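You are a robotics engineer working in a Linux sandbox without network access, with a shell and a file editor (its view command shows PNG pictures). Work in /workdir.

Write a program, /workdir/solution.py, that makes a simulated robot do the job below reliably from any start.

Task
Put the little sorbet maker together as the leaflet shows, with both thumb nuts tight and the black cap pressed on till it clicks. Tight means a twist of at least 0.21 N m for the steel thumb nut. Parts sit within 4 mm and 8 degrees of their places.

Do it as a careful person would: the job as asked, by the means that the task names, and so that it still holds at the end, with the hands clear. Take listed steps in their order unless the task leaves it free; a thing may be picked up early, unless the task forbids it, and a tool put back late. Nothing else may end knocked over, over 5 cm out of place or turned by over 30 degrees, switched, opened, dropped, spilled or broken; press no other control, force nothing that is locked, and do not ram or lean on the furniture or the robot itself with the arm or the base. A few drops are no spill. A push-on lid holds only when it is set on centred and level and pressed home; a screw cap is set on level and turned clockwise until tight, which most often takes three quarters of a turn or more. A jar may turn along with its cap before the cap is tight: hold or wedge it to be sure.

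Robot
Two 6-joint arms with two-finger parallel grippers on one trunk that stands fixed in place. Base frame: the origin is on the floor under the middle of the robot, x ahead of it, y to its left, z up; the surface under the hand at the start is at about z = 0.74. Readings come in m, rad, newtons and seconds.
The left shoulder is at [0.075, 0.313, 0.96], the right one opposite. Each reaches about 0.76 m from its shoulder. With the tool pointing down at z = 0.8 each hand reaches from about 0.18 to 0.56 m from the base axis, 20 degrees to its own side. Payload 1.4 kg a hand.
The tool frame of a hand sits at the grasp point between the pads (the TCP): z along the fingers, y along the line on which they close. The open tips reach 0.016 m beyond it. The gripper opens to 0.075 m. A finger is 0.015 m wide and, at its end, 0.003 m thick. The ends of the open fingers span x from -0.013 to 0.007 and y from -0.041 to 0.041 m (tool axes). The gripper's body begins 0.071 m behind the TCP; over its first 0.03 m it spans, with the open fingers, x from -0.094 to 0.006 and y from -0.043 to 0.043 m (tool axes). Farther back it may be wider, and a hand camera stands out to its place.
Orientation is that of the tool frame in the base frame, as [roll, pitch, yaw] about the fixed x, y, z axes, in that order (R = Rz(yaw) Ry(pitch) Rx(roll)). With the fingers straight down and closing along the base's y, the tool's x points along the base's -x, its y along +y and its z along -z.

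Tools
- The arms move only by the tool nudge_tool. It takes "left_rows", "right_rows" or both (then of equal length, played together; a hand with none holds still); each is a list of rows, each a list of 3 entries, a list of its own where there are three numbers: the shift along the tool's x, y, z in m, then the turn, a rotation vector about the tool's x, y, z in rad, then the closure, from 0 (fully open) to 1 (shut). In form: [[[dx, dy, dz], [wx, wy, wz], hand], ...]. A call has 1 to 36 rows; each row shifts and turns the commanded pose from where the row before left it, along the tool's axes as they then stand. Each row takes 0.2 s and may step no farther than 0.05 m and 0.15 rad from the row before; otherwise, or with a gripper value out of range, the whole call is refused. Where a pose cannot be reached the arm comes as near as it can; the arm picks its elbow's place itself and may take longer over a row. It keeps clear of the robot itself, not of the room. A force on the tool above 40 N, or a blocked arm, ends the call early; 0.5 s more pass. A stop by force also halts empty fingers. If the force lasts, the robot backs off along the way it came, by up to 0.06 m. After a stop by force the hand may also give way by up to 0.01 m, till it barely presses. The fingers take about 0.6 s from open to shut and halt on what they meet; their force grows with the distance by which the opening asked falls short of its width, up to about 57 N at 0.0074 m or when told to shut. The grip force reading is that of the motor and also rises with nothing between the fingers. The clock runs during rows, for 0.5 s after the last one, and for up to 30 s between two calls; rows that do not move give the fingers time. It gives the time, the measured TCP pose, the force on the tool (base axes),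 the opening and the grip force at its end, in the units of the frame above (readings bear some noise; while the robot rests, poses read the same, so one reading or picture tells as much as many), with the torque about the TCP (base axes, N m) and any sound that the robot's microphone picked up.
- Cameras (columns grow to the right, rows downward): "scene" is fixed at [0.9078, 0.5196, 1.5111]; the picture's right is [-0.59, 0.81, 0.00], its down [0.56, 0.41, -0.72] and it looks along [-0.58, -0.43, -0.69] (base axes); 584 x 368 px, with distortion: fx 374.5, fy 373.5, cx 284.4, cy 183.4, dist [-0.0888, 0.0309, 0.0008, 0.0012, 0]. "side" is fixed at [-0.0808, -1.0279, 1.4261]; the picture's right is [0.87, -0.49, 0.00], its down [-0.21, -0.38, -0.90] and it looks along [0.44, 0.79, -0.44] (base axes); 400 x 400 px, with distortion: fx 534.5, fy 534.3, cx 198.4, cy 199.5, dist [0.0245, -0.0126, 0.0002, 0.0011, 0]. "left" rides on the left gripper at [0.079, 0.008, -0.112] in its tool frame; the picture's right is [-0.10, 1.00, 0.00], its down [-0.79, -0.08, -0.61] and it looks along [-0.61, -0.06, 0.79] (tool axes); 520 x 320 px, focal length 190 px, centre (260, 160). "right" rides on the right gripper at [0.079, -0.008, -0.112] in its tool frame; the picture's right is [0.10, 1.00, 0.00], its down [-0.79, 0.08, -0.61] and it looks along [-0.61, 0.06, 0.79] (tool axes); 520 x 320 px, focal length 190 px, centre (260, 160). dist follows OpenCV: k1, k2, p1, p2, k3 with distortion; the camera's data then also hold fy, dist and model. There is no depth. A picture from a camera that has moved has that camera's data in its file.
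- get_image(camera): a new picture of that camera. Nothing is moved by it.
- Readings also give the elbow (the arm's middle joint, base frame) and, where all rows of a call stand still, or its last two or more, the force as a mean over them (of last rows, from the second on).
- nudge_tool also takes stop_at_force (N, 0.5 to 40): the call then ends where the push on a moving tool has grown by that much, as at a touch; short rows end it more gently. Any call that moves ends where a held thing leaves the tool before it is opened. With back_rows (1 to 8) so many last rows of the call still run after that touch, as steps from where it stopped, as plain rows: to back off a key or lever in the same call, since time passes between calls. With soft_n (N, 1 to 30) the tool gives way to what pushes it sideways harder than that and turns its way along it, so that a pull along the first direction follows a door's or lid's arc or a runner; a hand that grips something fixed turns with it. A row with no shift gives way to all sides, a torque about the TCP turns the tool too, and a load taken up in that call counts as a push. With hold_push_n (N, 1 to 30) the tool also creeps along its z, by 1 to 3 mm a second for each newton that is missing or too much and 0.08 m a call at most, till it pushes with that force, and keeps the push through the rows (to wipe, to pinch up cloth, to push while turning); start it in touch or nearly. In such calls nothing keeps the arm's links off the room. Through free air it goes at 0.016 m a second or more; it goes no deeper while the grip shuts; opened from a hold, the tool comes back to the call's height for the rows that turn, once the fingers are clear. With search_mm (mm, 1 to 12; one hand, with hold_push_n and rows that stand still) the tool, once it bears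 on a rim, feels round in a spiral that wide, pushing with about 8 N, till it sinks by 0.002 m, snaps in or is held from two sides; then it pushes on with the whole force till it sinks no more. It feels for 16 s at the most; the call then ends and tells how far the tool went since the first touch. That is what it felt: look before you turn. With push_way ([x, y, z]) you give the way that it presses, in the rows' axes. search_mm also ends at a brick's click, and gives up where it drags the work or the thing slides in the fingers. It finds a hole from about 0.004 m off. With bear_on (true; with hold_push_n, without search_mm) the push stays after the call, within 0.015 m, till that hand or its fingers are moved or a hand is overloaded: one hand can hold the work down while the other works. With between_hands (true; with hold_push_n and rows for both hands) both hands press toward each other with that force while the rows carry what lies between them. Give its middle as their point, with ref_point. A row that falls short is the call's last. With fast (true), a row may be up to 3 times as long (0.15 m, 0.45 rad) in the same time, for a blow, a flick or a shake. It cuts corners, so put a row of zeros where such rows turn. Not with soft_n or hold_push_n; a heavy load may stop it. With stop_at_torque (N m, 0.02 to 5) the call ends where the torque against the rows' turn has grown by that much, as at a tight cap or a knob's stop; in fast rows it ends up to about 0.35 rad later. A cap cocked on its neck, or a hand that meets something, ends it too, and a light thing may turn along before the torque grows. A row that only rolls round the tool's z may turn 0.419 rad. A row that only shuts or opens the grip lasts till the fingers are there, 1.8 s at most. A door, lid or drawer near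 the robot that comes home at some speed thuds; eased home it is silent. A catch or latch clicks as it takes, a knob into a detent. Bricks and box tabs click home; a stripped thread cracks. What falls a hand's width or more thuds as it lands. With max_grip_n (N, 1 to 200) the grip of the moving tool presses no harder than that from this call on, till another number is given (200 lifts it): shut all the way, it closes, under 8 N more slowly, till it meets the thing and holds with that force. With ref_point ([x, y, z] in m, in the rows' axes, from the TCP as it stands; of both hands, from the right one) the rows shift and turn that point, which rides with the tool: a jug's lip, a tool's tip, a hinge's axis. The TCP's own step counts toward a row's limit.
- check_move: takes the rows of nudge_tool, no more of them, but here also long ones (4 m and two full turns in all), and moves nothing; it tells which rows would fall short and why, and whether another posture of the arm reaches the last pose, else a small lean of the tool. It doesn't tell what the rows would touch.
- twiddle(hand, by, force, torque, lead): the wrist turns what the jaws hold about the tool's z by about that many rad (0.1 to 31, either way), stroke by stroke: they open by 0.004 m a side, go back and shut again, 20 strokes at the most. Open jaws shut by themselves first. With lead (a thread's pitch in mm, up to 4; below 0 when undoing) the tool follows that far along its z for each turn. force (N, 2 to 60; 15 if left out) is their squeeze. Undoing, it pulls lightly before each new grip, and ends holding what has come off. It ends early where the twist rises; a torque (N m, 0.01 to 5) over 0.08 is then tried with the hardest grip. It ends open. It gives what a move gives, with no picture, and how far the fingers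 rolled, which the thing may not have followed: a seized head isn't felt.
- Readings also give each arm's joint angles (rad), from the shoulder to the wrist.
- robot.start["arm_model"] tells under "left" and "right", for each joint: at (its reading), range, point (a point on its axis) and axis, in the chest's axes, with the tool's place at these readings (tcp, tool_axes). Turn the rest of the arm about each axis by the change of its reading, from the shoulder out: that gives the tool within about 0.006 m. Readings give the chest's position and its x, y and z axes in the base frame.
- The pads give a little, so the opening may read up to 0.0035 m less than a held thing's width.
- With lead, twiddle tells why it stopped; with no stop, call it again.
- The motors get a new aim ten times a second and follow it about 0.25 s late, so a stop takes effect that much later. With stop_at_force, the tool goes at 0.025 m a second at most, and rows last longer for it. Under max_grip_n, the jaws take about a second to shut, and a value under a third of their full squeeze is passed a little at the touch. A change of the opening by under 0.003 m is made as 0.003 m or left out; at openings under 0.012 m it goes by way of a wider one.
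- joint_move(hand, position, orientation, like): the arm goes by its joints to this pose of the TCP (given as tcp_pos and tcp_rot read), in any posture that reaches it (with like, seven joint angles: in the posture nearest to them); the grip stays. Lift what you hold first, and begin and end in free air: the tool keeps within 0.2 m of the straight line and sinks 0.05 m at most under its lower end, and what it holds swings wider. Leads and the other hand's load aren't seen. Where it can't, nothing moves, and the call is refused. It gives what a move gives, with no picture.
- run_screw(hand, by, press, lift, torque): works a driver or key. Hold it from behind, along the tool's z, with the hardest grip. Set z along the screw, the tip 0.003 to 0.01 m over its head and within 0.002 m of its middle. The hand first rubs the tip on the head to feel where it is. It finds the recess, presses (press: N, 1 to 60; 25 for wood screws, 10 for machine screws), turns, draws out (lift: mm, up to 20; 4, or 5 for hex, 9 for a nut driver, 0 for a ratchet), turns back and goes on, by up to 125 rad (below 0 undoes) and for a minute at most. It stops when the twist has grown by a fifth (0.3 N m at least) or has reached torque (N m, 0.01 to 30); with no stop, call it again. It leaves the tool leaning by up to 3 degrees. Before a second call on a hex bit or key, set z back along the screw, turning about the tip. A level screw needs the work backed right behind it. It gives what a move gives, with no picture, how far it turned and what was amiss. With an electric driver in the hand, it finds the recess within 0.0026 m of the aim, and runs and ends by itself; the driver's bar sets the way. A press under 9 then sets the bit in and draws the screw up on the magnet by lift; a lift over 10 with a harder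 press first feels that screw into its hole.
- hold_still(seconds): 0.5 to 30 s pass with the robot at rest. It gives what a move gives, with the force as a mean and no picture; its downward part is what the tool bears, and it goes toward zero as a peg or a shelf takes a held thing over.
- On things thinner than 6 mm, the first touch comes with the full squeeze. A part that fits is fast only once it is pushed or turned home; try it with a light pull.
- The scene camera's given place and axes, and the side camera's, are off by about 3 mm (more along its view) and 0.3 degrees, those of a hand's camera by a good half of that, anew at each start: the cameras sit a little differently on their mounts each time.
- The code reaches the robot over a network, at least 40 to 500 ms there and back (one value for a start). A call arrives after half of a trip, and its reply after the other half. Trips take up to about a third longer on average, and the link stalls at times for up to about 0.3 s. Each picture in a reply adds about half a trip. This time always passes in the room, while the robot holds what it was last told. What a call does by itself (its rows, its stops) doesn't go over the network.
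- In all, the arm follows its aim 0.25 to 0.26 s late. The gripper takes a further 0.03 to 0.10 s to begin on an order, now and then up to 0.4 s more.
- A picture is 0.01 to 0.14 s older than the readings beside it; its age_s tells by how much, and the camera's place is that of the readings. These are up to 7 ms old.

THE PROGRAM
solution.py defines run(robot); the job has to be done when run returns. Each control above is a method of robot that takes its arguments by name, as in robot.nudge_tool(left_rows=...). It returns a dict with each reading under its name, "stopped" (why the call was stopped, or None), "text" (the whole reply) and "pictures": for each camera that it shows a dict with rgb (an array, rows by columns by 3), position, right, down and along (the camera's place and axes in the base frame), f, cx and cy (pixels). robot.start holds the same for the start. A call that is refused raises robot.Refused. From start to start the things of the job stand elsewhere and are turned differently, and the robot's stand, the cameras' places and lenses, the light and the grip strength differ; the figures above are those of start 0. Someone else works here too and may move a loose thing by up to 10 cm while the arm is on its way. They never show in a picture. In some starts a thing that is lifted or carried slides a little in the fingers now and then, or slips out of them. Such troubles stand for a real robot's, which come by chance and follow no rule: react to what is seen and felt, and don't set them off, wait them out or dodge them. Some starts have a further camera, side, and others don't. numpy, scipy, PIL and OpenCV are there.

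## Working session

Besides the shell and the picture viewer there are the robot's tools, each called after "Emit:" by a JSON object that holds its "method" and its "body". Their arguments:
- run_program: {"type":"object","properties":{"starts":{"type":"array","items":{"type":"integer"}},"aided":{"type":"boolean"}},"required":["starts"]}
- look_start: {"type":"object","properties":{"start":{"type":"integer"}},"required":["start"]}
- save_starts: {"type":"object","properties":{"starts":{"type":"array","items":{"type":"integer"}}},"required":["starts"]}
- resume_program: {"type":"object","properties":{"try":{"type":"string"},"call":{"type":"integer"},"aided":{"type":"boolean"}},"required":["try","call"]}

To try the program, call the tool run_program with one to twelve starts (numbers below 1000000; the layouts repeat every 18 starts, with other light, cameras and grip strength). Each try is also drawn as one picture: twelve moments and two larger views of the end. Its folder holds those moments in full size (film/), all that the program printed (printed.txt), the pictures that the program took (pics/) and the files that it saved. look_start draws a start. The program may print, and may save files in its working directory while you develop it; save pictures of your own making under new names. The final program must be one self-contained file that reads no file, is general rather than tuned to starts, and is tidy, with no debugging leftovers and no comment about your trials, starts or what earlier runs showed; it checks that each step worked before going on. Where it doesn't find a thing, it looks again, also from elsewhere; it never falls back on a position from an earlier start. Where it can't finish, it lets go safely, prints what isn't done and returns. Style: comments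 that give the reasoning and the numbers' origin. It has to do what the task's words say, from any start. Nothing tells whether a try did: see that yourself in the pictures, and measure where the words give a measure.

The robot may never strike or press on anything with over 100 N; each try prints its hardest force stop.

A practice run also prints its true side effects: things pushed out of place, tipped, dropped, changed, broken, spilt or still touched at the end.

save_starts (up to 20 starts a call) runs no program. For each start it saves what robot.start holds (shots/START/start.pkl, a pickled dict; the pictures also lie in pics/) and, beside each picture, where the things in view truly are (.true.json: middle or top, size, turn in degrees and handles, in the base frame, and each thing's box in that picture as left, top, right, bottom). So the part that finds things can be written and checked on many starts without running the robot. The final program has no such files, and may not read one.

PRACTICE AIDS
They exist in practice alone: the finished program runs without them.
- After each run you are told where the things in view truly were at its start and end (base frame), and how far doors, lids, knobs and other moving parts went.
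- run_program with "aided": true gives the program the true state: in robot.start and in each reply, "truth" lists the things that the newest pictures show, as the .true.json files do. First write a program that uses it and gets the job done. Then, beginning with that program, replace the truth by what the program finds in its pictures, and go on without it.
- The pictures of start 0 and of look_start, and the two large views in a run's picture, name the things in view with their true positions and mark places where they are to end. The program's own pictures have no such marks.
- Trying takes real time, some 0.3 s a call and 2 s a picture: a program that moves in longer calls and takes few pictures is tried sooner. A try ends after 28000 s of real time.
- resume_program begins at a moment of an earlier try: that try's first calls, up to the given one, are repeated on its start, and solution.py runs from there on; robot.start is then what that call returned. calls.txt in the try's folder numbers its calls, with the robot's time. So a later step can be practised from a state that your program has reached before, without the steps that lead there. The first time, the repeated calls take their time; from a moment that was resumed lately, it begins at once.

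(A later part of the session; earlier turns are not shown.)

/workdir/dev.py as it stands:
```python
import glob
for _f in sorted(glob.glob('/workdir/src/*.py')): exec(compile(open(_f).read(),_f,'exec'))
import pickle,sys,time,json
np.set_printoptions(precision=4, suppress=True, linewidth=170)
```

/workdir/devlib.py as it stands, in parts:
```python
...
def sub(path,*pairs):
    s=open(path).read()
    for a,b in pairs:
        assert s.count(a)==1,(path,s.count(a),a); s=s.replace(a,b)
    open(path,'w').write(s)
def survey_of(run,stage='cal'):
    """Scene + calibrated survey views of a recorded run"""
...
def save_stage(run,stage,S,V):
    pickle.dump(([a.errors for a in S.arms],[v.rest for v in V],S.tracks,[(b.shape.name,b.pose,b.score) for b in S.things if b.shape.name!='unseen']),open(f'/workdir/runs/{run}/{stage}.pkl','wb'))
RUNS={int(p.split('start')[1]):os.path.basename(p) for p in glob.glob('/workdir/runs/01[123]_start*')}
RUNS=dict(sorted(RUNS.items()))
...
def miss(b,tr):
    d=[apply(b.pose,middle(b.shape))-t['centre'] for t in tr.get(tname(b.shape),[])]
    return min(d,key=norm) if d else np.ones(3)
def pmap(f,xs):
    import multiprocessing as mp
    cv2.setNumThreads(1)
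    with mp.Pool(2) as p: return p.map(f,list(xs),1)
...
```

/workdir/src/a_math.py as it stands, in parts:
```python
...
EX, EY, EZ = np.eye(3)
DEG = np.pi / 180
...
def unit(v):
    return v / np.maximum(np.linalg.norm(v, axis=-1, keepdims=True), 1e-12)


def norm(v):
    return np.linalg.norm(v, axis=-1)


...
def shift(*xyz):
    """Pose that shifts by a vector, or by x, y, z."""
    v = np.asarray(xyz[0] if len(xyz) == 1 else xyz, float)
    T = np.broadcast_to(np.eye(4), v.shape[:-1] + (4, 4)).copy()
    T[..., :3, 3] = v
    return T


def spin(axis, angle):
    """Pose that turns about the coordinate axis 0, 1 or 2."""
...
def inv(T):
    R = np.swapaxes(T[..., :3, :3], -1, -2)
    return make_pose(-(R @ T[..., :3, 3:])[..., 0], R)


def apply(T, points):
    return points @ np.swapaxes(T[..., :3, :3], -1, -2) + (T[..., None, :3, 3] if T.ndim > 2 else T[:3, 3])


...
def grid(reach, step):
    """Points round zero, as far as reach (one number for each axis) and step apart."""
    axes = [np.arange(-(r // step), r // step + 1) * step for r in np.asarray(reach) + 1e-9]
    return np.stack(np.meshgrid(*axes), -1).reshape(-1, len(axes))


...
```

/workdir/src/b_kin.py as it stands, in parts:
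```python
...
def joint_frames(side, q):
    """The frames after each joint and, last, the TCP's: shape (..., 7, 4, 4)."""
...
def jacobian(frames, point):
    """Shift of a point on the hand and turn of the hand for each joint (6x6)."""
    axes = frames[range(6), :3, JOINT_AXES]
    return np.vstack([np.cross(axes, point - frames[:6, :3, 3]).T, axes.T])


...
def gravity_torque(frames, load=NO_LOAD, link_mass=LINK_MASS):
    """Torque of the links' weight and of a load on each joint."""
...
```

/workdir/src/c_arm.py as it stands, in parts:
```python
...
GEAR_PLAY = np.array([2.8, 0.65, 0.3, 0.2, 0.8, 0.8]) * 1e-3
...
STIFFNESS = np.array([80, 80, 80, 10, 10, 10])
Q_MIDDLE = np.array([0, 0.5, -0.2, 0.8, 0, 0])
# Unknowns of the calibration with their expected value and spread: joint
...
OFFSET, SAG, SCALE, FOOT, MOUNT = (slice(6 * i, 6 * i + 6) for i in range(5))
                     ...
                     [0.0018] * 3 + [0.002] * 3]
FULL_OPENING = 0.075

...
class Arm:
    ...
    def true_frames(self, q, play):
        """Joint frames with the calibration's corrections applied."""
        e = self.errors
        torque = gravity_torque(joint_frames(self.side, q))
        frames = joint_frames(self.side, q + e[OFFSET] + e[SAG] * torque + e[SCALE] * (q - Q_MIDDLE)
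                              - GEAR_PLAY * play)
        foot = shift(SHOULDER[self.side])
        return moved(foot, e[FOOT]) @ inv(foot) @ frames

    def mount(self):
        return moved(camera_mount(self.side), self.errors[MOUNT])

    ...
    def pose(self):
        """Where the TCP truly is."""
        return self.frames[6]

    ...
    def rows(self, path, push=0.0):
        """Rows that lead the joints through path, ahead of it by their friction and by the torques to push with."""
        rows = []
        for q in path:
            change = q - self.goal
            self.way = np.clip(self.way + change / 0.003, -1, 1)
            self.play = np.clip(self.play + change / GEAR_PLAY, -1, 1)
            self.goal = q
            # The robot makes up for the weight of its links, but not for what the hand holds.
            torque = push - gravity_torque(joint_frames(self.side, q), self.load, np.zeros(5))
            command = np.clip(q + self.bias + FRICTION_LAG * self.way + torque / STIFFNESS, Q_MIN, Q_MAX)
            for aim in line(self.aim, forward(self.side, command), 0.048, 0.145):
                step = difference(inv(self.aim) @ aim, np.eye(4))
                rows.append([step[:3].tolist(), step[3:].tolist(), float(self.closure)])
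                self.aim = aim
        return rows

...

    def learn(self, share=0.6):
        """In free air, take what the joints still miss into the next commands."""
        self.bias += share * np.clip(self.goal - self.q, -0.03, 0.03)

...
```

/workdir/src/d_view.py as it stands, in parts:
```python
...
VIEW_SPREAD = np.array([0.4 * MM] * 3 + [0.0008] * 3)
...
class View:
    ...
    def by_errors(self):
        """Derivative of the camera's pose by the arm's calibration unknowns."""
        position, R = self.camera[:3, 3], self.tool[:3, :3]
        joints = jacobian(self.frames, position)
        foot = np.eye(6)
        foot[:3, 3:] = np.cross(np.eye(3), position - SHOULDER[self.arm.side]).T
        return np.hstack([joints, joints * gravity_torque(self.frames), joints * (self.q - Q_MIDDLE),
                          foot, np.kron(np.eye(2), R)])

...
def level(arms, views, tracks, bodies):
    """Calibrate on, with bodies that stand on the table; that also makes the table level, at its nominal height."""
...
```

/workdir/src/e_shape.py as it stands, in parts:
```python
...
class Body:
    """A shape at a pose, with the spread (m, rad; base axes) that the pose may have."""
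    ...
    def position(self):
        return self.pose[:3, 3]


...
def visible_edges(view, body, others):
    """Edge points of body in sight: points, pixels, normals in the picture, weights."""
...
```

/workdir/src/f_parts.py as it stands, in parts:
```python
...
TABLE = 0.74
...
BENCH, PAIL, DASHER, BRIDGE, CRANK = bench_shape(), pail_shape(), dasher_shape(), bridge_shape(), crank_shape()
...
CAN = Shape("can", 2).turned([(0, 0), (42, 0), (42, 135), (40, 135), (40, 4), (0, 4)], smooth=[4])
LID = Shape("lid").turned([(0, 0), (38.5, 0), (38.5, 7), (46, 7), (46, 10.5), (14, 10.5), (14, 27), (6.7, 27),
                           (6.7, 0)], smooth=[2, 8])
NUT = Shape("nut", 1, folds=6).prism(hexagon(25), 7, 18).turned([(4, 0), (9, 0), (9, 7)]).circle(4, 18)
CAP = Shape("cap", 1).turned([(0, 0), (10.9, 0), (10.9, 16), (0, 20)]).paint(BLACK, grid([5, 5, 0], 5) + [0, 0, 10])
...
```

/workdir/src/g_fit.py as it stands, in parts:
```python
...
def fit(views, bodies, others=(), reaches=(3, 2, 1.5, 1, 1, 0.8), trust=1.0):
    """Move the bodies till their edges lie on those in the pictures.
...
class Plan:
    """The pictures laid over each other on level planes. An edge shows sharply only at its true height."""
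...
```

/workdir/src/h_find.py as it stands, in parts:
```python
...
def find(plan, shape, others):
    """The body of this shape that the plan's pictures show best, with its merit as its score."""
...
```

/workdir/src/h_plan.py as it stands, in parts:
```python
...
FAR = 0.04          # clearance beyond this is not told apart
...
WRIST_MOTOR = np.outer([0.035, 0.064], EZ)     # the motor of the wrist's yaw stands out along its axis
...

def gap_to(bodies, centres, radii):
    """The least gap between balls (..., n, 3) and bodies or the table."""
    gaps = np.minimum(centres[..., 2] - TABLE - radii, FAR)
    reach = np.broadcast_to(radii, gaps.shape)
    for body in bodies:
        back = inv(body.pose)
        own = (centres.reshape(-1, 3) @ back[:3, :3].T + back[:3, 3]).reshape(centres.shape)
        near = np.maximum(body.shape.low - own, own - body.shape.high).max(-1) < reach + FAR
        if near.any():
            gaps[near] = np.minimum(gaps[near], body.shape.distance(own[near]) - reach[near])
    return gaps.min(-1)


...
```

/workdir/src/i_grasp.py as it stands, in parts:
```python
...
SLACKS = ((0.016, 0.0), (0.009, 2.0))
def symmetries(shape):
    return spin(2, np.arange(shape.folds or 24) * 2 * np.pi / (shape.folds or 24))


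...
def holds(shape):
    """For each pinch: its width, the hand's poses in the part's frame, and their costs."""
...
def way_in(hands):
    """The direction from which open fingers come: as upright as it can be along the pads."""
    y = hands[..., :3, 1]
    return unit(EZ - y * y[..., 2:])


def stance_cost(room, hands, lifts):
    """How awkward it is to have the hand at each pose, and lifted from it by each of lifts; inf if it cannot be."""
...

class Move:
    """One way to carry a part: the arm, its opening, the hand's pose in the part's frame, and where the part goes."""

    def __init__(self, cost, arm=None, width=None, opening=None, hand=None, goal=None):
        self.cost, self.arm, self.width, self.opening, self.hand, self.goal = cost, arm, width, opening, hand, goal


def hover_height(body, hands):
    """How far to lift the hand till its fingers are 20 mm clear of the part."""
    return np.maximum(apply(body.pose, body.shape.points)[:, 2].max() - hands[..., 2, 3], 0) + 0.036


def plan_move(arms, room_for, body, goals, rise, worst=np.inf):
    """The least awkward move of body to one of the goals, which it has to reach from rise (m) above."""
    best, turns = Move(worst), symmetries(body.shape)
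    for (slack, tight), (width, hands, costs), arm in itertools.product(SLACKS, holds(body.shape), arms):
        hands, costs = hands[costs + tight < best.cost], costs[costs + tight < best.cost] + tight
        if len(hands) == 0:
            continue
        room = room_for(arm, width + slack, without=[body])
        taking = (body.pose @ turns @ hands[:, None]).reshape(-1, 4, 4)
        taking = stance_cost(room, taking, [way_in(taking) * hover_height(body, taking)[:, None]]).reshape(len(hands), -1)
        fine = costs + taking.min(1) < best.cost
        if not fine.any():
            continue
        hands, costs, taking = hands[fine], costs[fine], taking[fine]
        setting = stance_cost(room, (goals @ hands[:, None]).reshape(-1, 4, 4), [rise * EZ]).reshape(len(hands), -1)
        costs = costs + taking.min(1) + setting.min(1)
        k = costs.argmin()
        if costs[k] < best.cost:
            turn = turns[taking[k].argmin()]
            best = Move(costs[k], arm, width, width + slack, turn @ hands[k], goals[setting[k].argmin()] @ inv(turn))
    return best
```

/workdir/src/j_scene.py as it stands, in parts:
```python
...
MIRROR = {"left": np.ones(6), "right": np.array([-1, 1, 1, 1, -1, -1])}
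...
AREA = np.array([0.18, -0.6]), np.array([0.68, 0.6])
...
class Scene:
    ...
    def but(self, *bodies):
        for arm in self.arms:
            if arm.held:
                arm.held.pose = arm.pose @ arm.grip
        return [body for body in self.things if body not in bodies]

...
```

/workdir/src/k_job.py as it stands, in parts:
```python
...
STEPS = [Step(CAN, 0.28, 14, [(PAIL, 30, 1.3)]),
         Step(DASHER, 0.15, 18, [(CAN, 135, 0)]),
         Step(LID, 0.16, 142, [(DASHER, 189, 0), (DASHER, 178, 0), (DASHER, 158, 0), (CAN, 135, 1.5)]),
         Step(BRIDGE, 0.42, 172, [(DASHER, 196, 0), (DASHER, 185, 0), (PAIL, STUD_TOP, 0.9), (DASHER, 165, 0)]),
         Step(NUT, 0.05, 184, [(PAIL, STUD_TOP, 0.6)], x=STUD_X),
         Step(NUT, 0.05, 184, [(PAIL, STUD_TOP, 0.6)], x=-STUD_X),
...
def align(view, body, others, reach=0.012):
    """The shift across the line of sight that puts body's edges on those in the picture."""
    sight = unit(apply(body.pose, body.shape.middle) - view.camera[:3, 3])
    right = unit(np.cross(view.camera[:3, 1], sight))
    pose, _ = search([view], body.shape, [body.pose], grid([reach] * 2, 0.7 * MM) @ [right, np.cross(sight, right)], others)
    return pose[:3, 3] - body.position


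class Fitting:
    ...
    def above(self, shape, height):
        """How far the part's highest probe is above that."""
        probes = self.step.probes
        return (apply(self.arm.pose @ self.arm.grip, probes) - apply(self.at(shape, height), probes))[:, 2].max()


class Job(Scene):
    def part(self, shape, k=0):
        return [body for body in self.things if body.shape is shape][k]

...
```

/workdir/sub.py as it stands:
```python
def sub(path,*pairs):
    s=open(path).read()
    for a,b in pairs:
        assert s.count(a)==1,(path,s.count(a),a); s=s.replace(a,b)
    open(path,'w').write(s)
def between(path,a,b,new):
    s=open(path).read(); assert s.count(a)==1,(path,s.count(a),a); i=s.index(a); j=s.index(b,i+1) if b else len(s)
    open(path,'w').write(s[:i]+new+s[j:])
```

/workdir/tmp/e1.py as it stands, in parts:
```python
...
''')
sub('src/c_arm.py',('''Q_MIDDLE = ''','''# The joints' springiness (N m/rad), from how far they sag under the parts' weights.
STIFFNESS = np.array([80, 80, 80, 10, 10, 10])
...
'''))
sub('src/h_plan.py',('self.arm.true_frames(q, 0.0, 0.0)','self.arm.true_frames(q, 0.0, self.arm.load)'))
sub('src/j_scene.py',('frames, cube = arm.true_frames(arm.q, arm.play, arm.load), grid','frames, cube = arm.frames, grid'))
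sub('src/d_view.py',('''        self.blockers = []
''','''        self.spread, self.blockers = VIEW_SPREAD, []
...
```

```bash
cd /workdir && python3 - <<'E'
from sub import *
between('src/c_arm.py','Q_MIDDLE = ','FULL_OPENING =','''# Half the play that the arm's own weight takes up, and the torque (N m) that it needs for that.
WEIGHT_PLAY = np.array([0, 5.0, 0, 2.0, 1.6, 0]) * 1e-3
PLAY_TORQUE = np.array([1, 0.3, 1, 0.08, 0.08, 1])
# Unknowns of the calibration: joint offsets, sag per N m, the place of the arm's foot and that of the camera
# on its mount. Their expected values and spreads are from fits to some thousand pictures in all postures.
OFFSET, SAG, FOOT, MOUNT = (slice(6 * i, 6 * i + 6) for i in range(4))
ERROR_MEAN = np.r_[[0, 0, -1, 0, 0, 0], [0, 0.8, 1.05, 4.2, 10.5, 45], [3, 0, -1, 0, -17, 0], [0] * 6] * 1e-3
ERROR_SPREAD = np.r_[[7, 7, 7, 45, 25, 50], [0.001, 0.15, 0.4, 0.5, 1, 10], [11, 3, 3, 3, 6, 3],
                     [1.6, 1.6, 1.6, 2, 2, 6]] * 1e-3
''')
sub('src/c_arm.py',('''        frames = joint_frames(self.side, q + e[OFFSET] + e[SAG] * torque + e[SCALE] * (q - Q_MIDDLE)
                              - GEAR_PLAY * play)''','''        frames = joint_frames(self.side, q + e[OFFSET] + e[SAG] * torque - GEAR_PLAY * play
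                              + WEIGHT_PLAY * np.tanh(torque / PLAY_TORQUE))'''))
sub('src/d_view.py',('''        return np.hstack([joints, joints * gravity_torque(self.frames), joints * (self.q - Q_MIDDLE),
                          foot, np.kron(np.eye(2), R)])''','''        return np.hstack([joints, joints * gravity_torque(self.frames), foot, np.kron(np.eye(2), R)])'''))
E
rm -f runs/01[1237]_start*/{cal,big,lev}.pkl; ls runs/012_start1; cat tmp/s3.py tmp/s4.py | head -60
cat > tmp/n9.py <<'E'
import sys; sys.path.insert(0,'/workdir')
from devlib import *
def one(name):
    S,V,tr=survey_of(name); W=V[:24]
    plan,found=Plan(W,*AREA),[]
    for shape in (BENCH,PAIL,CAN,LID,DASHER): found.append(find(plan,shape,found))
    level(S.arms,W,S.tracks,found); S.things=found; plan=Plan(W,*AREA)
    for shape in (BRIDGE,CRANK,CAP,NUT,NUT): S.things.append(find(plan,shape,S.things))
    save_stage(name,'lev',S,V)
    print(name,' '.join('%s %.2f %s'%(b.shape.name,b.score,np.round(miss(b,tr)*1e3).astype(int) if b.shape is not BENCH else '') for b in S.things),flush=True)
names=sys.argv[1:] or list(RUNS.values())
pmap(one,names)
E
time python3 tmp/n9.py 017_start1 017_start5 017_start7 017_start9
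```

```text
all.pkl
calls.txt
film
film.png
log.pkl
pics
printed.txt
solution.py
views.pkl
import os; os.environ['OMP_NUM_THREADS']=os.environ['OPENBLAS_NUM_THREADS']='1'
import sys; sys.path.insert(0,'/workdir')
from devlib import *
BOARD=Shape('board',2,folds=1).box((-160,30),250,(0,8))
def one(s):
    S,V,tr=survey_of(RUNS[s]); t0=time.time(); plan=Plan(V,(.18,-.6),(.68,.6)); o=[]
    c=plan.scan(BOARD,[upright([0,0,TABLE],y*DEG) for y in range(-4,5)],[],4); B=sorted([refine(V,BENCH,P,[]) for P in c],key=lambda b:-b.score); found=[B[0]]; o.append('bench %.2f/%.2f'%(B[0].score,B[1].score))
    for Sh in (PAIL,CAN,LID,DASHER):
        step={'pail':3,'dasher':6}.get(Sh.name,360)
        poses=[upright([0,0,TABLE],y) for y in np.arange(0,360/max(Sh.folds,1),step)*DEG]
        B=sorted([refine(V,Sh,P,found) for P in plan.scan(Sh,poses,found,2 if Sh is PAIL else 6)],key=lambda b:-b.score); found.append(B[0])
        o.append('%s %.2f/%.2f %s'%(Sh.name,B[0].score,B[1].score,(miss(B[0],tr)*1e3).round().astype(int).tolist()))
    S.things=found; save_stage(RUNS[s],'big',S,V)
    return '%2d '%s+' '.join(o)+' %.0fs'%(time.time()-t0)
print('\n'.join(pmap(one,RUNS)))
import os; os.environ['OMP_NUM_THREADS']=os.environ['OPENBLAS_NUM_THREADS']='1'
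import sys; sys.path.insert(0,'/workdir')
from devlib import *
def one(s):
    S,V,tr=survey_of(RUNS[s],'big')
    level(S.arms,V,S.tracks,S.things)
    save_stage(RUNS[s],'lev',S,V)
    return [a.errors for a in S.arms],[np.r_[b.position[2]-TABLE,b.pose[:2,2]] for b in S.things],{k:[(t['size'],t['tilt']) for t in v] for k,v in tr.items() if k in NAMES}
E,Z,T=zip(*pmap(one,RUNS))
E=np.array(E)*1e3; np.set_printoptions(precision=1)
print(E.mean((0,1)).reshape(5,6))
print(np.mean(Z,0).T*1e3,np.std(Z,0).T*1e3); print(T[1])
for s,t in enumerate(T): print(s,{k:[x[1] for x in v] for k,v in t.items() if any(x[1]>(9 if 'crank' in k else 0) for x in v)},[k for k in NAMES if len(t.get(k,[]))!=1+('nut' in k)])
017_start1 bench 0.57  pail 0.71 [-6  5 -1] can 0.59 [-5  4  1] lid 0.79 [-5  4  1] dasher 0.62 [-5  4  0] bridge 0.77 [-5  5 -1] crank 0.71 [-6  5  0] cap 0.75 [-5  4 -1] nut 0.73 [-6  5  1] nut 0.67 [-5  5  0]
017_start5 bench 0.56  pail 0.67 [16  1  0] can 0.55 [17  2  0] lid 0.72 [17  1  1] dasher 0.59 [17  2  0] bridge 0.77 [15  3 -1] crank 0.68 [13  1  0] cap 0.72 [14  2 -2] nut 0.70 [15  1  0] nut 0.65 [15  2  0]
017_start7 bench 0.57  pail 0.71 [ 5  1 -1] can 0.58 [5 0 1] lid 0.80 [5 1 1] dasher 0.62 [5 0 0] bridge 0.76 [ 6  1 -2] crank 0.69 [5 1 1] cap 0.75 [ 5  1 -1] nut 0.72 [6 2 0] nut 0.69 [6 2 0]
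017_start9 bench 0.61  pail 0.66 [0 2 0] can 0.52 [0 3 0] lid 0.78 [0 2 1] dasher 0.60 [1 2 0] bridge 0.82 [ 0  3 -2] crank 0.72 [0 2 0] cap 0.60 [ 1  2 -2] nut 0.68 [ 0  3 -1] nut 0.66 [0 2 0]
real	1m51.247s
user	3m31.954s
sys	0m3.921s
```

```bash
cd /workdir && cat > tmp/n10.py <<'E'
import sys; sys.path.insert(0,'/workdir')
from devlib import *
def one(name):
    S,V,tr=survey_of(name,'lev'); out=[]
    for i,v in enumerate(V):
        if name.endswith('7') and i>63: continue
        for b in S.things[1:]:
            o=[x for x in S.things if x is not b]; d=norm(apply(b.pose,b.shape.middle)-v.camera[:3,3])
            if d>.3 or visible_edges(v,b,o)[3].sum()<15: continue
            s=align(v,b,o,.01); n=Body(b.shape,shift(s)@b.pose,[.001]*3+[.005]*3); v.spread=VIEW_SPREAD*.01; fit([v],[n],o)
            if n.score>.5:
                sight=unit(b.position-v.camera[:3,3]); e=n.position-b.position; e-=sight*(e@sight)
                out.append((i>=24,norm(e),d,name,i,b.shape.name,(v.q*MIRROR[v.arm.side]).round(2),(e*1e3).round(1)))
    return out
R=sum(pmap(one,['017_start%d'%s for s in (1,5,7,9)]),[])
for k in (False,True): print(k,sum(r[0]==k for r in R),np.percentile([r[1]*1e3 for r in R if r[0]==k],[25,50,75,90,97]))
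for r in sorted(R,key=lambda r:-r[1])[:25]: print(r[2:])
E
time python3 tmp/n10.py
```

```text
False 18 [0.3501 0.4224 0.6456 1.4044 1.7962]
True 202 [0.5909 0.9977 1.5937 2.3701 3.189 ]
(np.float64(0.25164567017763817), '017_start7', 61, 'dasher', array([-0.77, -0.17,  1.08,  0.63,  0.79,  0.79]), array([3.5, 3.3, 3.2]))
(np.float64(0.2973269299301907), '017_start7', 53, 'dasher', array([-0.98,  0.83, -0.28,  1.36, -0.14, -0.34]), array([ 2.5, -1.6,  3.3]))
(np.float64(0.25115406421382647), '017_start9', 54, 'dasher', array([ 1.2 , -0.02,  0.86,  0.89, -0.78, -1.27]), array([-0.9,  3.7,  0.4]))
(np.float64(0.2861171498021154), '017_start5', 53, 'dasher', array([-0.29,  0.16,  0.78,  0.99,  0.8 ,  0.27]), array([ 2.7, -0.5,  2.2]))
(np.float64(0.23625291732104667), '017_start9', 46, 'dasher', array([ 0.65,  0.5 ,  0.24,  1.4 ,  0.19, -0.02]), array([-2.6,  2.1, -0.7]))
(np.float64(0.2772823222859023), '017_start9', 55, 'dasher', array([ 0.94,  0.12,  0.63,  1.19, -0.92, -0.99]), array([-1.5,  2.9, -0. ]))
(np.float64(0.291761055438777), '017_start1', 40, 'nut', array([ 0.76,  0.29,  0.94,  0.44, -1.03, -1.67]), array([ 1.6,  2.5, -1.2]))
(np.float64(0.2289416497044429), '017_start7', 63, 'dasher', array([-1.12,  0.46,  0.45,  1.37,  0.58,  0.99]), array([ 2.2,  2.3, -0. ]))
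(np.float64(0.2929994199780139), '017_start5', 63, 'dasher', array([-0.11,  0.12,  0.57,  1.25,  0.13, -1.72]), array([ 0.4, -2.2,  2.2]))
(np.float64(0.21112377972668475), '017_start7', 57, 'dasher', array([ 0.81,  0.57,  0.76,  0.57, -0.87, -1.33]), array([-0.1, -2.4, -2. ]))
(np.float64(0.1941461829980884), '017_start7', 47, 'dasher', array([0.23, 0.89, 0.05, 1.4 , 0.07, 0.05]), array([-1.2, -2.1, -1.9]))
(np.float64(0.26464305156075335), '017_start9', 47, 'pail', array([-0.26,  0.36,  0.21,  1.28, -0.05, -0.47]), array([-2.7, -0.4, -0.8]))
(np.float64(0.2503492316073786), '017_start9', 49, 'pail', array([ 0.06,  0.06,  0.79,  1.  , -0.63, -1.67]), array([-2.8,  0.4,  0.2]))
(np.float64(0.16389468639058438), '017_start9', 53, 'dasher', array([ 0.87,  0.28,  0.55,  0.83, -0.17, -1.87]), array([-1.1,  2.3,  1.1]))
(np.float64(0.278052037001211), '017_start5', 65, 'dasher', array([ 0.9 ,  0.06,  0.86,  1.11, -0.87, -1.31]), array([-1.5,  2.2, -0.7]))
(np.float64(0.28346326300843105), '017_start9', 49, 'lid', array([ 0.06,  0.06,  0.79,  1.  , -0.63, -1.67]), array([-2. ,  1.8, -0.2]))
(np.float64(0.26716148783249966), '017_start9', 62, 'can', array([-0.19, -0.18,  1.2 ,  0.13, -0.2 ,  1.05]), array([1.5, 0.1, 2.2]))
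(np.float64(0.2831232090278519), '017_start1', 28, 'cap', array([-0.62,  0.34,  0.89,  0.69,  0.76,  1.26]), array([ 0.4, -2.3,  1. ]))
(np.float64(0.25540147773317723), '017_start1', 28, 'crank', array([-0.62,  0.34,  0.89,  0.69,  0.76,  1.26]), array([ 1., -2.,  1.]))
(np.float64(0.23289505139080208), '017_start7', 45, 'nut', array([ 0.5 ,  0.12,  1.19, -0.3 , -0.44, -1.76]), array([2.4, 0.6, 0.3]))
(np.float64(0.20618900883426539), '017_start5', 33, 'pail', array([-1.26,  1.09, -0.99,  1.18,  0.23,  0.45]), array([-1.5,  1.7, -0.6]))
(np.float64(0.2705943510443431), '017_start1', 28, 'nut', array([-0.62,  0.34,  0.89,  0.69,  0.76,  1.26]), array([ 0.8, -2.1,  0.5]))
(np.float64(0.24423749199768544), '017_start1', 30, 'crank', array([-1.1 ,  0.34,  0.67,  0.47,  0.9 ,  0.3 ]), array([-0.1, -2.3, -0. ]))
(np.float64(0.2604869729301493), '017_start5', 60, 'dasher', array([ 1.01,  0.8 ,  0.22,  1.14, -0.64,  0.07]), array([-1.5,  1.3, -1.2]))
(np.float64(0.16761517837349152), '017_start9', 56, 'dasher', array([-0.33,  0.11,  0.81,  0.75,  0.  ,  0.7 ]), array([-1.3,  1.6, -1.1]))
real	0m7.019s
user	0m11.336s
sys	0m1.112s
```

```bash
cd /workdir
python3 - <<'E'
import sys; sys.path.insert(0,'/workdir')
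from devlib import *
st,log=pickle.load(open('runs/009_start17/log.pkl','rb'))
print(log[0].keys(), log[-1].keys())
last={}
for i,l in enumerate(log):
    r=l.get('r',{}); tr=l.get('truth') or r.get('truth') or []
    print(i,l['h'],l.get('tag'),l['pic']['position'].round(2),r.get('t'),end='; ')
E
echo; cat runs/009_start17/printed.txt | head -30; grep -n "" runs/009_start17/calls.txt | tail -3; cat tmp/g1.py; (python3 tmp/n9.py > tmp/n9.out 2>&1 &)
```

```text
dict_keys(['h', 'tag', 'pic', 'play', 'opening', 'q', 'op']) dict_keys(['h', 'tag', 'pic', 'play', 'opening', 'q', 'op'])
0 left nut [0.25 0.35 0.94] None; 1 left nut [0.24 0.32 0.94] None; 2 left nut [0.25 0.28 0.94] None; 3 left nut [0.19 0.23 0.9 ] None; 4 left nut [0.16 0.31 0.89] None; 5 left nut [0.19 0.4  0.9 ] None; 6 left nut [0.16 0.42 0.87] None; 7 left crank [0.37 0.02 0.92] None; 8 left crank [0.33 0.04 0.93] None; 9 left crank [0.28 0.02 0.94] None; 10 left crank [ 0.24 -0.03  0.94] None; 11 left crank [ 0.24 -0.06  0.96] None; 12 left crank [ 0.16 -0.06  0.88] None; 13 left crank [0.15 0.04 0.88] None; 14 left crank [0.2  0.12 0.88] None; 15 left crank [0.3  0.14 0.88] None; 16 left crank [0.36 0.14 0.89] None; 17 left bridge [0.37 0.33 0.96] None; 18 left bridge [0.35 0.28 0.95] None; 19 left bridge [0.36 0.23 0.94] None; 20 left bridge [0.29 0.21 0.89] None; 21 left bridge [0.27 0.3  0.89] None; 22 left bridge [0.31 0.38 0.91] None; 23 left cap [0.27 0.17 0.97] None; 24 left cap [0.25 0.13 0.96] None; 25 left cap [0.16 0.13 0.87] None; 26 left cap [0.18 0.22 0.86] None; 27 left pail [0.37 0.08 1.08] None; 28 left pail [0.35 0.05 1.08] None; 29 left pail [0.28 0.09 1.01] None; 30 left pail [0.32 0.16 1.01] None; 31 left pail [0.39 0.19 1.02] None; 32 left stud [0.42 0.18 1.06] None; 33 left stud [0.37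 0.15 1.05] None; 34 left stud [0.36 0.09 1.05] None; 35 left stud [0.32 0.11 0.97] None; 36 left stud [0.33 0.18 0.97] None; 37 left stud [0.38 0.23 0.98] None; 38 right lid [ 0.28 -0.19  0.97] None; 39 right lid [ 0.29 -0.21  0.97] None; 40 right lid [ 0.31 -0.24  0.97] None; 41 right lid [ 0.25 -0.32  0.92] None; 42 right lid [ 0.2  -0.25  0.92] None; 43 right lid [ 0.18 -0.17  0.92] None; 44 right can [ 0.37 -0.2   1.06] None; 45 right can [ 0.39 -0.28  1.05] None; 46 right can [ 0.31 -0.32  1.  ] None; 47 right can [ 0.28 -0.2   1.01] None; 48 right shaft [ 0.41 -0.26  1.04] None; 49 right shaft [ 0.38 -0.33  1.04] None; 50 right shaft [ 0.41 -0.4   1.04] None; 51 right shaft [ 0.37 -0.42  0.98] None; 52 right shaft [ 0.34 -0.32  0.97] None; 53 right shaft [ 0.38 -0.23  0.98] None; 54 right pail [ 0.39 -0.16  1.02] None; 55 right pail [ 0.31 -0.11  1.01] None; 56 right pail [ 0.27 -0.02  1.02] None; 57 right hand [ 0.34 -0.25  1.11] None; 58 right hand [ 0.21 -0.2   1.15] None; 59 right hand [ 0.42 -0.24  1.03] None; 60 left fingers [0.27 0.12 1.07] None; 61 right hand [ 0.42 -0.24  1.03] None; 62 left fingers [0.27 0.12 1.07] None; 63 right hand [ 0.42 -0.24  1.03] None; 
True
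True
nut 7 True
crank 10 True
bridge 6 True
cap 4 True
pail 5 True
stud 6 True
lid 6 True
can 4 True
shaft 6 True
pail 3 True
True
233:233 372.6 s nudge_tool
234:234 373.0 s get_image
235:235 373.6 s get_image
import os; os.environ['OMP_NUM_THREADS']=os.environ['OPENBLAS_NUM_THREADS']='1'
import sys; sys.path.insert(0,'/workdir')
from devlib import *
def desc(T): return 'p%d' % (np.arccos(-T[2,2])/DEG*np.sign(-T[2,0]))
def one(s):
    S,V,tr=survey_of(RUNS[s],'all'); B={}
    for b in S.things: B.setdefault(b.shape,[]).append(b)
    P=B[PAIL][0].pose; o=[]; t0=time.time(); rnd=spin(2,np.arange(24)*15*DEG); four=spin(2,np.arange(4)*90*DEG)
    at=lambda x,z:P@shift(x*MM,0,z*MM)
    for b,goals,rise in [(B[CAN][0],at(0,15.5)@rnd,.15),(B[DASHER][0],at(0,18)@four[::2],.155),(B[LID][0],at(0,144)@rnd,.09),(B[BRIDGE][0],at(0,172)@four[::2],.062),
        (B[NUT][0],at(98,184)@rnd,.04),(B[NUT][1],at(-98,184)@rnd,.04),(B[CRANK][0],at(0,184)@four[1::2],.05),(B[CAP][0],at(0,203)@rnd,.04)]:
        m=plan_move(S.arms,S.room,b,goals,rise)
        if m.arm: o.append('%s %s w%d+%d %.1f %s/%s'%(b.shape.name[:2],m.arm.side[0],m.width*1e3,round((m.opening-m.width)*1e3),m.cost,desc(b.pose@m.hand),desc(m.goal@m.hand))); b.pose=m.goal
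        else: o.append('%s -----------'%b.shape.name[:2]); b.pose=goals[0]
    return '%2d '%s+' | '.join(o)+' %.0fs'%(time.time()-t0)
print('\n'.join(pmap(one,[int(x) for x in sys.argv[1:]] or RUNS)))
```

```bash
cd /workdir && sleep 420; cat tmp/n9.out
```

```text
012_start1 bench 0.56  pail 0.71 [-6  4 -1] can 0.60 [-4  4  0] lid 0.79 [-5  4  1] dasher 0.60 [-4  4  0] bridge 0.76 [-5  5 -1] crank 0.71 [-6  4  0] cap 0.74 [-5  4 -1] nut 0.73 [-6  4  1] nut 0.70 [-6  5  0]
011_start0 bench 0.55  pail 0.68 [-6  3 -1] can 0.62 [-4  3  1] lid 0.82 [-5  2  1] dasher 0.63 [-4  3  0] bridge 0.78 [-8  3 -1] crank 0.65 [-9  2  0] cap 0.76 [-8  2 -1] nut 0.68 [-9  2  0] nut 0.78 [-9  2  0]
011_start2 bench 0.57  pail 0.68 [ 7 -4  0] can 0.56 [ 7 -4  1] lid 0.77 [ 7 -4  1] dasher 0.60 [ 6 -4  0] bridge 0.76 [ 9 -3 -2] crank 0.71 [ 8 -3  0] cap 0.68 [ 8 -4 -1] nut 0.73 [ 8 -3  0] nut 0.72 [ 8 -4  0]
012_start3 bench 0.59  pail 0.70 [ 4 -3 -1] can 0.69 [ 3 -2  1] lid 0.86 [ 3 -2  1] dasher 0.62 [ 2 -3  0] bridge 0.83 [ 6 -3 -2] crank 0.68 [ 4 -2  0] cap 0.72 [ 4 -2  0] nut 0.75 [ 5 -3  0] nut 0.71 [ 4 -2  0]
012_start4 bench 0.57  pail 0.63 [17 -1  0] can 0.51 [18 -1  0] lid 0.79 [18 -1  1] dasher 0.57 [18 -2  0] bridge 0.69 [17 -2 -1] crank 0.69 [17 -2  0] cap 0.62 [17 -1 -1] nut 0.66 [17 -1  0] nut 0.54 [16  0  0]
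012_start5 bench 0.56  pail 0.67 [16  2 -1] can 0.55 [17  2  0] lid 0.69 [17  2  1] dasher 0.58 [18  2  0] bridge 0.77 [15  3 -1] crank 0.68 [13  2  0] cap 0.72 [14  2 -2] nut 0.71 [15  1  0] nut 0.65 [15  2  0]
012_start7 bench 0.57  pail 0.69 [ 5  1 -1] can 0.60 [5 0 1] lid 0.80 [5 1 1] dasher 0.62 [5 1 0] bridge 0.77 [ 6  1 -2] crank 0.69 [5 1 1] cap 0.74 [ 5  1 -1] nut 0.72 [6 2 0] nut 0.68 [5 2 0]
012_start6 bench 0.60  pail 0.68 [-2  0 -1] can 0.57 [-2  0  0] lid 0.79 [-3  0  1] dasher 0.59 [-2 -1  0] bridge 0.79 [-2 -1 -1] crank 0.71 [-2  0  0] cap 0.72 [-2  0  0] nut 0.75 [-1  0  0] nut 0.69 [-2  0  1]
012_start8 bench 0.57  pail 0.66 [ 3 -1 -1] can 0.51 [ 2 -2  0] lid 0.76 [ 2 -1  1] dasher 0.55 [ 1 -2  0] bridge 0.78 [ 4 -2 -1] crank 0.71 [5 0 0] cap 0.71 [ 4 -1 -1] nut 0.71 [ 3 -1  1] nut 0.70 [ 4 -2  1]
012_start9 bench 0.60  pail 0.69 [0 2 0] can 0.55 [0 4 0] lid 0.83 [0 3 1] dasher 0.63 [1 3 0] bridge 0.82 [ 0  3 -2] crank 0.72 [-1  3  0] cap 0.63 [ 0  4 -1] nut 0.67 [-1  3  0] nut 0.65 [-1  2  0]
013_start10 bench 0.59  pail 0.71 [ 3 -7 -1] can 0.74 [ 2 -6  1] lid 0.82 [ 1 -7  1] dasher 0.61 [ 0 -6  0] bridge 0.81 [ 5 -7 -2] crank 0.72 [ 5 -7 -1] cap 0.79 [ 6 -6 -2] nut 0.77 [ 4 -7  0] nut 0.73 [ 3 -6  0]
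013_start11 bench 0.58  pail 0.71 [ 1 -1 -1] can 0.64 [ 1 -1  1] lid 0.82 [ 2 -2  1] dasher 0.66 [ 1 -2  0] bridge 0.83 [ 2 -1 -1] crank 0.77 [ 3  0 -1] cap 0.83 [ 2 -1  0] nut 0.77 [ 2 -2  0] nut 0.75 [ 1 -2  0]
013_start12 bench 0.56  pail 0.70 [ 0  2 -1] can 0.61 [-1  1  1] lid 0.79 [-1  2  1] dasher 0.61 [-1  1  0] bridge 0.77 [ 0  1 -1] crank 0.67 [-1  1  0] cap 0.79 [-1  0  0] nut 0.72 [-1  0  0] nut 0.67 [-1  1  0]
013_start13 bench 0.54  pail 0.67 [-4  2 -1] can 0.48 [-3  3  0] lid 0.81 [-4  2  1] dasher 0.58 [-3  2  0] bridge 0.74 [-5  3 -1] crank 0.68 [-5  2  0] cap 0.65 [-4  3 -1] nut 0.69 [-4  2  0] nut 0.50 [ -18 -146   10]
013_start14 bench 0.67  pail 0.66 [0 6 0] can 0.62 [3 6 1] lid 0.76 [2 4 1] dasher 0.61 [4 4 0] bridge 0.81 [-2  7 -1] crank 0.69 [-3  7  0] cap 0.80 [-2  6 -1] nut 0.72 [-3  7  0] nut 0.71 [0 5 0]
013_start15 bench 0.64  pail 0.69 [ 8  0 -1] can 0.49 [8 0 0] lid 0.76 [8 1 1] dasher 0.56 [8 0 0] bridge 0.88 [9 0 0] crank 0.70 [8 0 1] cap 0.78 [9 0 0] nut 0.71 [8 1 1] nut 0.59 [-185 -159    1]
013_start16 bench 0.58  pail 0.74 [ 3  5 -1] can 0.70 [3 4 0] lid 0.84 [3 3 1] dasher 0.66 [4 3 0] bridge 0.84 [ 3  5 -1] crank 0.77 [2 4 1] cap 0.73 [ 2  4 -1] nut 0.74 [2 4 0] nut 0.74 [3 3 0]
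```

```bash
cd /workdir && cp -r src src_bak1 && python3 - <<'E'
from sub import *
# rows: a push for each point of the path
sub('src/c_arm.py',
("        for q in path:\n            change","        for q, pushing in zip(path, np.broadcast_to(push, (len(path), 6))):\n            change"),
("torque = push - gravity","torque = pushing - gravity"),
('''    def learn(self''','''    def pushing(self, point, force):
        """The joint torques that push with force at a point of the tool frame."""
        return force @ jacobian(self.frames, apply(self.pose, point))[:3]

    def learn(self'''))
between('src/i_grasp.py','class Move:',None,'''class Move:
    """One way to carry a part: the arm, its opening, the hand's pose in the part's frame, and where the part goes."""

    def __init__(self, cost, arm=None, width=None, opening=None, hand=None, goal=None, stroke=0.0):
        self.cost, self.arm, self.width, self.opening, self.hand, self.goal = cost, arm, width, opening, hand, goal
        self.stroke = stroke    # how far the hand can turn the part clockwise from its goal


def hover_height(body, hands):
    """How far to lift the hand till its fingers are 20 mm clear of the part."""
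    return np.maximum(apply(body.pose, body.shape.points)[:, 2].max() - hands[..., 2, 3], 0) + 0.036


def stroke_costs(costs):
    """From the costs of all headings, those of the best clockwise stroke from each, and its length.

    A stroke is a whole number of a nut's flats; short ones cost more, as more of them are needed.
    """
    flats = np.arange(1, 4)
    strokes = [np.mean([np.roll(costs, k, 1) for k in range(n * costs.shape[1] // 6 + 1)], 0) + 6 / n for n in flats]
    return np.min(strokes, 0), 60 * DEG * flats[np.argmin(strokes, 0)]


def plan_move(arms, room_for, body, goals, rise, screw=False):
    """The least awkward move of body to one of the goals, which it has to reach from rise (m) above."""
    best, turns = Move(np.inf), symmetries(body.shape)
    for (slack, tight), (width, hands, costs), arm in itertools.product(SLACKS, holds(body.shape), arms):
        hands, costs = hands[costs + tight < best.cost], costs[costs + tight < best.cost] + tight
        if len(hands) == 0:
            continue
        room = room_for(arm, width + slack, without=[body])
        taking = (body.pose @ turns @ hands[:, None]).reshape(-1, 4, 4)
        taking = stance_cost(room, taking, [way_in(taking) * hover_height(body, taking)[:, None]]).reshape(len(hands), -1)
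        fine = costs + taking.min(1) < best.cost
        if not fine.any():
            continue
        hands, costs, taking = hands[fine], costs[fine], taking[fine]
        setting = stance_cost(room, (goals @ hands[:, None]).reshape(-1, 4, 4), [rise * EZ]).reshape(len(hands), -1)
        setting, strokes = stroke_costs(setting) if screw else (setting, np.zeros(setting.shape))
        costs = costs + taking.min(1) + setting.min(1)
        k = costs.argmin()
        if costs[k] < best.cost:
            turn, goal = turns[taking[k].argmin()], setting[k].argmin()
            best = Move(costs[k], arm, width, width + slack, turn @ hands[k], goals[goal] @ inv(turn), strokes[k, goal])
    return best


def resting_pose(shape):
    """How a shape stands on the table at x = y = 0; the crank's arm sinks till its end touches."""
    lean = spin(1, (9 if shape is CRANK else 0) * DEG)
    return shift(0, 0, TABLE - apply(lean, shape.points)[:, 2].min()) @ lean


def free_spots(shape, bench, others):
    """Lists of poses in which shape can be set down on the table, one list for each of a few handy spots."""
    # The table's near edge is 0.25 m before the bench's origin.
    edge = max(bench.position[0] - 0.235, 0.17)
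    places = grid([0.1, 0.45, 0], 0.025) + [edge + 0.13, 0, 0]
    handy = norm(np.c_[places[:, 0] - 0.34, 0.5 * (np.abs(places[:, 1]) - 0.15)])
    turns = spin(2, np.arange(24) * 15 * DEG) @ shift(-shape.middle * [1, 1, 0]) @ resting_pose(shape)
    skin, taken = shape.skin(), []
    for place in places[np.argsort(handy)]:
        if all(norm(place - old) > 0.07 for old in taken):
            poses = shift(place) @ turns
            points = apply(poses, skin)
            free = (gap_to(others, points, 0.0, table=False) > 0.03) & (points[..., 0].min(1) > edge)
            if free.any():
                taken.append(place)
                yield poses[free]
''')
sub('src/h_plan.py',
('''def gap_to(bodies, centres, radii):''','''def gap_to(bodies, centres, radii, table=True):'''),
("    gaps = np.minimum(centres[..., 2] - TABLE - radii, FAR)","    gaps = np.minimum(centres[..., 2] - TABLE * table - radii, FAR)"))
E
cat > tmp/g1.py <<'E'
import os; os.environ['OMP_NUM_THREADS']=os.environ['OPENBLAS_NUM_THREADS']='1'
import sys; sys.path.insert(0,'/workdir')
from devlib import *
def desc(T): return 'p%d' % (np.arccos(-T[2,2])/DEG*np.sign(-T[2,0]))
def one(s):
    S,V,tr=survey_of(RUNS[s],'lev'); B={}
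    for b in S.things: B.setdefault(b.shape,[]).append(b)
    P=B[PAIL][0].pose; o=[]; t0=time.time()
    for step in STEPS:
        b=B[step.shape].pop(0); goals=P@step.seat@symmetries(CAP if step.shape is NUT else step.shape)
        if step.shape is CRANK: goals=P@step.seat@symmetries(PAIL)
        pl=lambda b: plan_move(S.arms,S.room,b,goals,step.rise,step.shape is NUT)
        m=pl(b); pre=''
        if not m.arm:
            for i,g in enumerate(itertools.islice(free_spots(b.shape,S.things[0],S.but(b)),8)):
                m1=plan_move(S.arms,S.room,b,g,0.03)
                if m1.arm:
                    old=b.pose; b.pose=m1.goal; m=pl(b)
                    if m.arm: pre='[%d %s %.1f %s/%s %s] '%(i,m1.arm.side[0],m1.cost,desc(old@m1.hand),desc(m1.goal@m1.hand),m1.goal[:2,3].round(2)); break
                    b.pose=old
        if m.arm: o.append('%s %s%s w%d+%d %.1f %s/%s%s'%(b.shape.name[:2],pre,m.arm.side[0],m.width*1e3,round((m.opening-m.width)*1e3),m.cost,desc(b.pose@m.hand),desc(m.goal@m.hand),' s%d'%round(m.stroke/DEG) if m.stroke else '')); b.pose=m.goal
        else: o.append('%s -----------'%b.shape.name[:2]); b.pose=goals[0]
    return '%2d '%s+' | '.join(o)+' %.0fs'%(time.time()-t0)
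print('\n'.join(pmap(one,[int(x) for x in sys.argv[1:]] or RUNS)))
E
tail -1 tmp/n9.out; time python3 tmp/g1.py
```

```text
013_start17 bench 0.64  pail 0.68 [-1  4 -1] can 0.48 [1 4 1] lid 0.79 [0 3 1] dasher 0.60 [1 5 0] bridge 0.80 [-2  5 -1] crank 0.61 [0 4 1] cap 0.72 [ 0  3 -1] nut 0.73 [-2  3  1] nut 0.69 [-1  3  1]
 0 ca r w2+16 0.2 p23/p23 | da r w12+16 0.1 p42/p41 | li l w28+16 1.8 p41/p42 | br l w30+16 0.9 p35/p35 | nu l w25+16 4.3 p12/p11 s180 | nu [0 l 2.3 p32/p-30 [ 0.33 -0.15]] r w25+16 5.3 p36/p35 s120 | cr l w22+16 1.2 p43/p41 | ca l w22+16 3.3 p43/p42 9s
 1 ca r w2+16 1.0 p29/p29 | da r w12+16 0.1 p48/p47 | li r w28+16 1.8 p41/p41 | br l w30+16 0.9 p35/p35 | nu l w25+16 4.8 p47/p47 s120 | nu [0 l 2.2 p19/p18 [ 0.35 -0.15]] r w25+16 8.5 p42/p41 s60 | cr l w22+16 1.2 p45/p53 | ca l w22+16 3.4 p33/p35 10s
 2 ca [1 r 0.1 p23/p24 [ 0.47 -0.08]] l w2+16 0.3 p24/p23 | da r w12+16 0.2 p59/p59 | li l w28+16 1.8 p36/p35 | br l w30+16 1.2 p24/p23 | nu l w25+16 4.7 p17/p17 s180 | nu l w25+16 8.5 p42/p41 s60 | cr l w22+16 1.2 p34/p42 | ca l w22+16 3.4 p33/p29 9s
 3 ca r w2+16 0.2 p24/p23 | da r w12+16 0.1 p48/p47 | li l w28+16 1.8 p42/p41 | br l w30+16 1.1 p41/p41 | nu l w25+16 5.5 p43/p41 s120 | nu r w25+16 5.0 p49/p48 s120 | cr ----------- | ca r w22+16 3.5 p20/p17 15s
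 4 ca r w2+16 1.0 p29/p29 | da r w12+16 0.1 p54/p53 | li l w28+16 1.8 p42/p41 | br l w30+16 1.0 p36/p36 | nu ----------- | nu l w25+16 5.3 p34/p35 s120 | cr l w22+16 1.2 p34/p41 | ca l w22+16 3.6 p-38/p-35 9s
 5 ca r w2+16 0.3 p23/p24 | da r w12+16 0.1 p48/p47 | li l w28+16 1.8 p48/p47 | br l w30+16 1.0 p42/p41 | nu l w25+16 5.2 p42/p41 s120 | nu r w25+16 5.1 p47/p48 s120 | cr l w22+16 1.4 p51/p59 | ca l w22+16 3.6 p19/p23 7s
 6 ca r w2+16 0.2 p23/p23 | da r w12+16 0.1 p47/p47 | li r w28+16 1.8 p42/p41 | br l w30+16 1.1 p42/p41 | nu l w25+16 5.4 p45/p41 s120 | nu r w25+16 5.1 p43/p41 s120 | cr ----------- | ca l w22+16 3.0 p47/p47 11s
 7 ca r w2+16 1.8 p35/p35 | da r w12+16 0.2 p48/p47 | li l w28+16 1.8 p36/p35 | br l w30+16 1.1 p36/p36 | nu l w25+16 4.7 p13/p11 s180 | nu l w25+16 8.2 p48/p47 s60 | cr l w22+16 1.2 p45/p53 | ca l w22+16 3.3 p-40/p-41 8s
 8 ca r w2+16 0.3 p23/p23 | da r w12+16 0.1 p41/p41 | li r w28+16 1.8 p42/p41 | br l w30+16 3.3 p48/p41 | nu l w25+16 4.1 p3/p0 s180 | nu l w25+16 5.6 p37/p35 s120 | cr l w22+16 1.3 p-20/p-35 | ca l w22+16 3.4 p10/p11 7s
 9 ca r w2+16 0.2 p24/p23 | da r w12+16 0.2 p36/p35 | li r w28+16 0.9 p0/p0 | br l w30+16 1.0 p36/p35 | nu l w25+16 4.3 p4/p5 s180 | nu l w25+16 6.2 p39/p35 s120 | cr l w22+16 1.2 p39/p48 | ca l w22+16 3.6 p38/p41 7s
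10 ca r w2+16 0.2 p23/p23 | da r w12+16 0.1 p41/p41 | li r w28+16 1.6 p0/p0 | br r w30+16 1.7 p35/p35 | nu l w25+16 5.4 p42/p41 s120 | nu r w25+16 4.3 p5/p5 s180 | cr r w22+16 1.2 p47/p47 | ca r w22+16 3.7 p38/p41 8s
11 ca r w2+16 1.0 p29/p29 | da r w12+16 0.1 p54/p53 | li r w28+16 1.8 p41/p41 | br l w30+16 0.9 p36/p35 | nu l w25+16 4.3 p19/p17 s180 | nu r w25+16 8.0 p48/p47 s60 | cr l w22+16 1.3 p32/p41 | ca l w22+16 3.1 p44/p41 7s
12 ca r w2+16 1.0 p29/p29 | da r w12+16 0.1 p53/p53 | li r w28+16 1.8 p41/p41 | br l w30+9 3.8 p30/p29 | nu l w25+16 4.8 p49/p47 s120 | nu r w25+16 8.2 p48/p47 s60 | cr l w22+16 1.2 p42/p41 | ca l w22+16 2.7 p44/p41 6s
13 ca r w2+16 1.8 p35/p35 | da r w12+16 0.1 p47/p47 | li l w28+16 1.9 p48/p47 | br l w30+16 1.3 p42/p42 | nu l w25+16 4.9 p43/p41 s120 | nu r w25+16 4.5 p45/p47 s120 | cr l w22+16 1.2 p51/p59 | ca l w22+16 3.6 p43/p41 7s
14 ca r w2+16 0.5 p23/p23 | da r w12+16 0.2 p48/p47 | li r w28+16 1.8 p35/p35 | br ----------- | nu l w25+16 4.6 p26/p23 s180 | nu r w25+16 5.3 p43/p41 s120 | cr l w22+16 1.3 p44/p35 | ca l w22+16 3.5 p-37/p-36 9s
15 ca r w2+16 1.1 p30/p29 | da r w12+16 0.2 p48/p47 | li l w28+16 1.9 p48/p47 | br ----------- | nu l w25+16 5.4 p44/p41 s120 | nu r w25+16 4.8 p34/p59 s120 | cr l w22+16 1.2 p45/p53 | ca l w22+16 2.8 p40/p41 7s
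16 ca r w2+16 0.3 p23/p23 | da r w12+16 0.2 p47/p47 | li r w28+16 1.3 p0/p0 | br r w30+16 1.0 p41/p42 | nu r w25+16 5.1 p41/p42 s120 | nu r w25+16 4.3 p13/p12 s180 | cr r w22+16 1.3 p27/p35 | ca l w22+16 3.6 p-30/p-53 8s
17 ca r w2+16 1.0 p29/p29 | da r w12+16 0.1 p48/p47 | li l w28+16 1.8 p42/p41 | br ----------- | nu l w25+16 5.3 p26/p23 s120 | nu r w25+16 5.3 p42/p42 s120 | cr l w22+16 1.2 p45/p53 | ca l w22+16 3.4 p-38/p-35 8s
real	1m20.636s
user	2m33.340s
sys	0m3.864s
```

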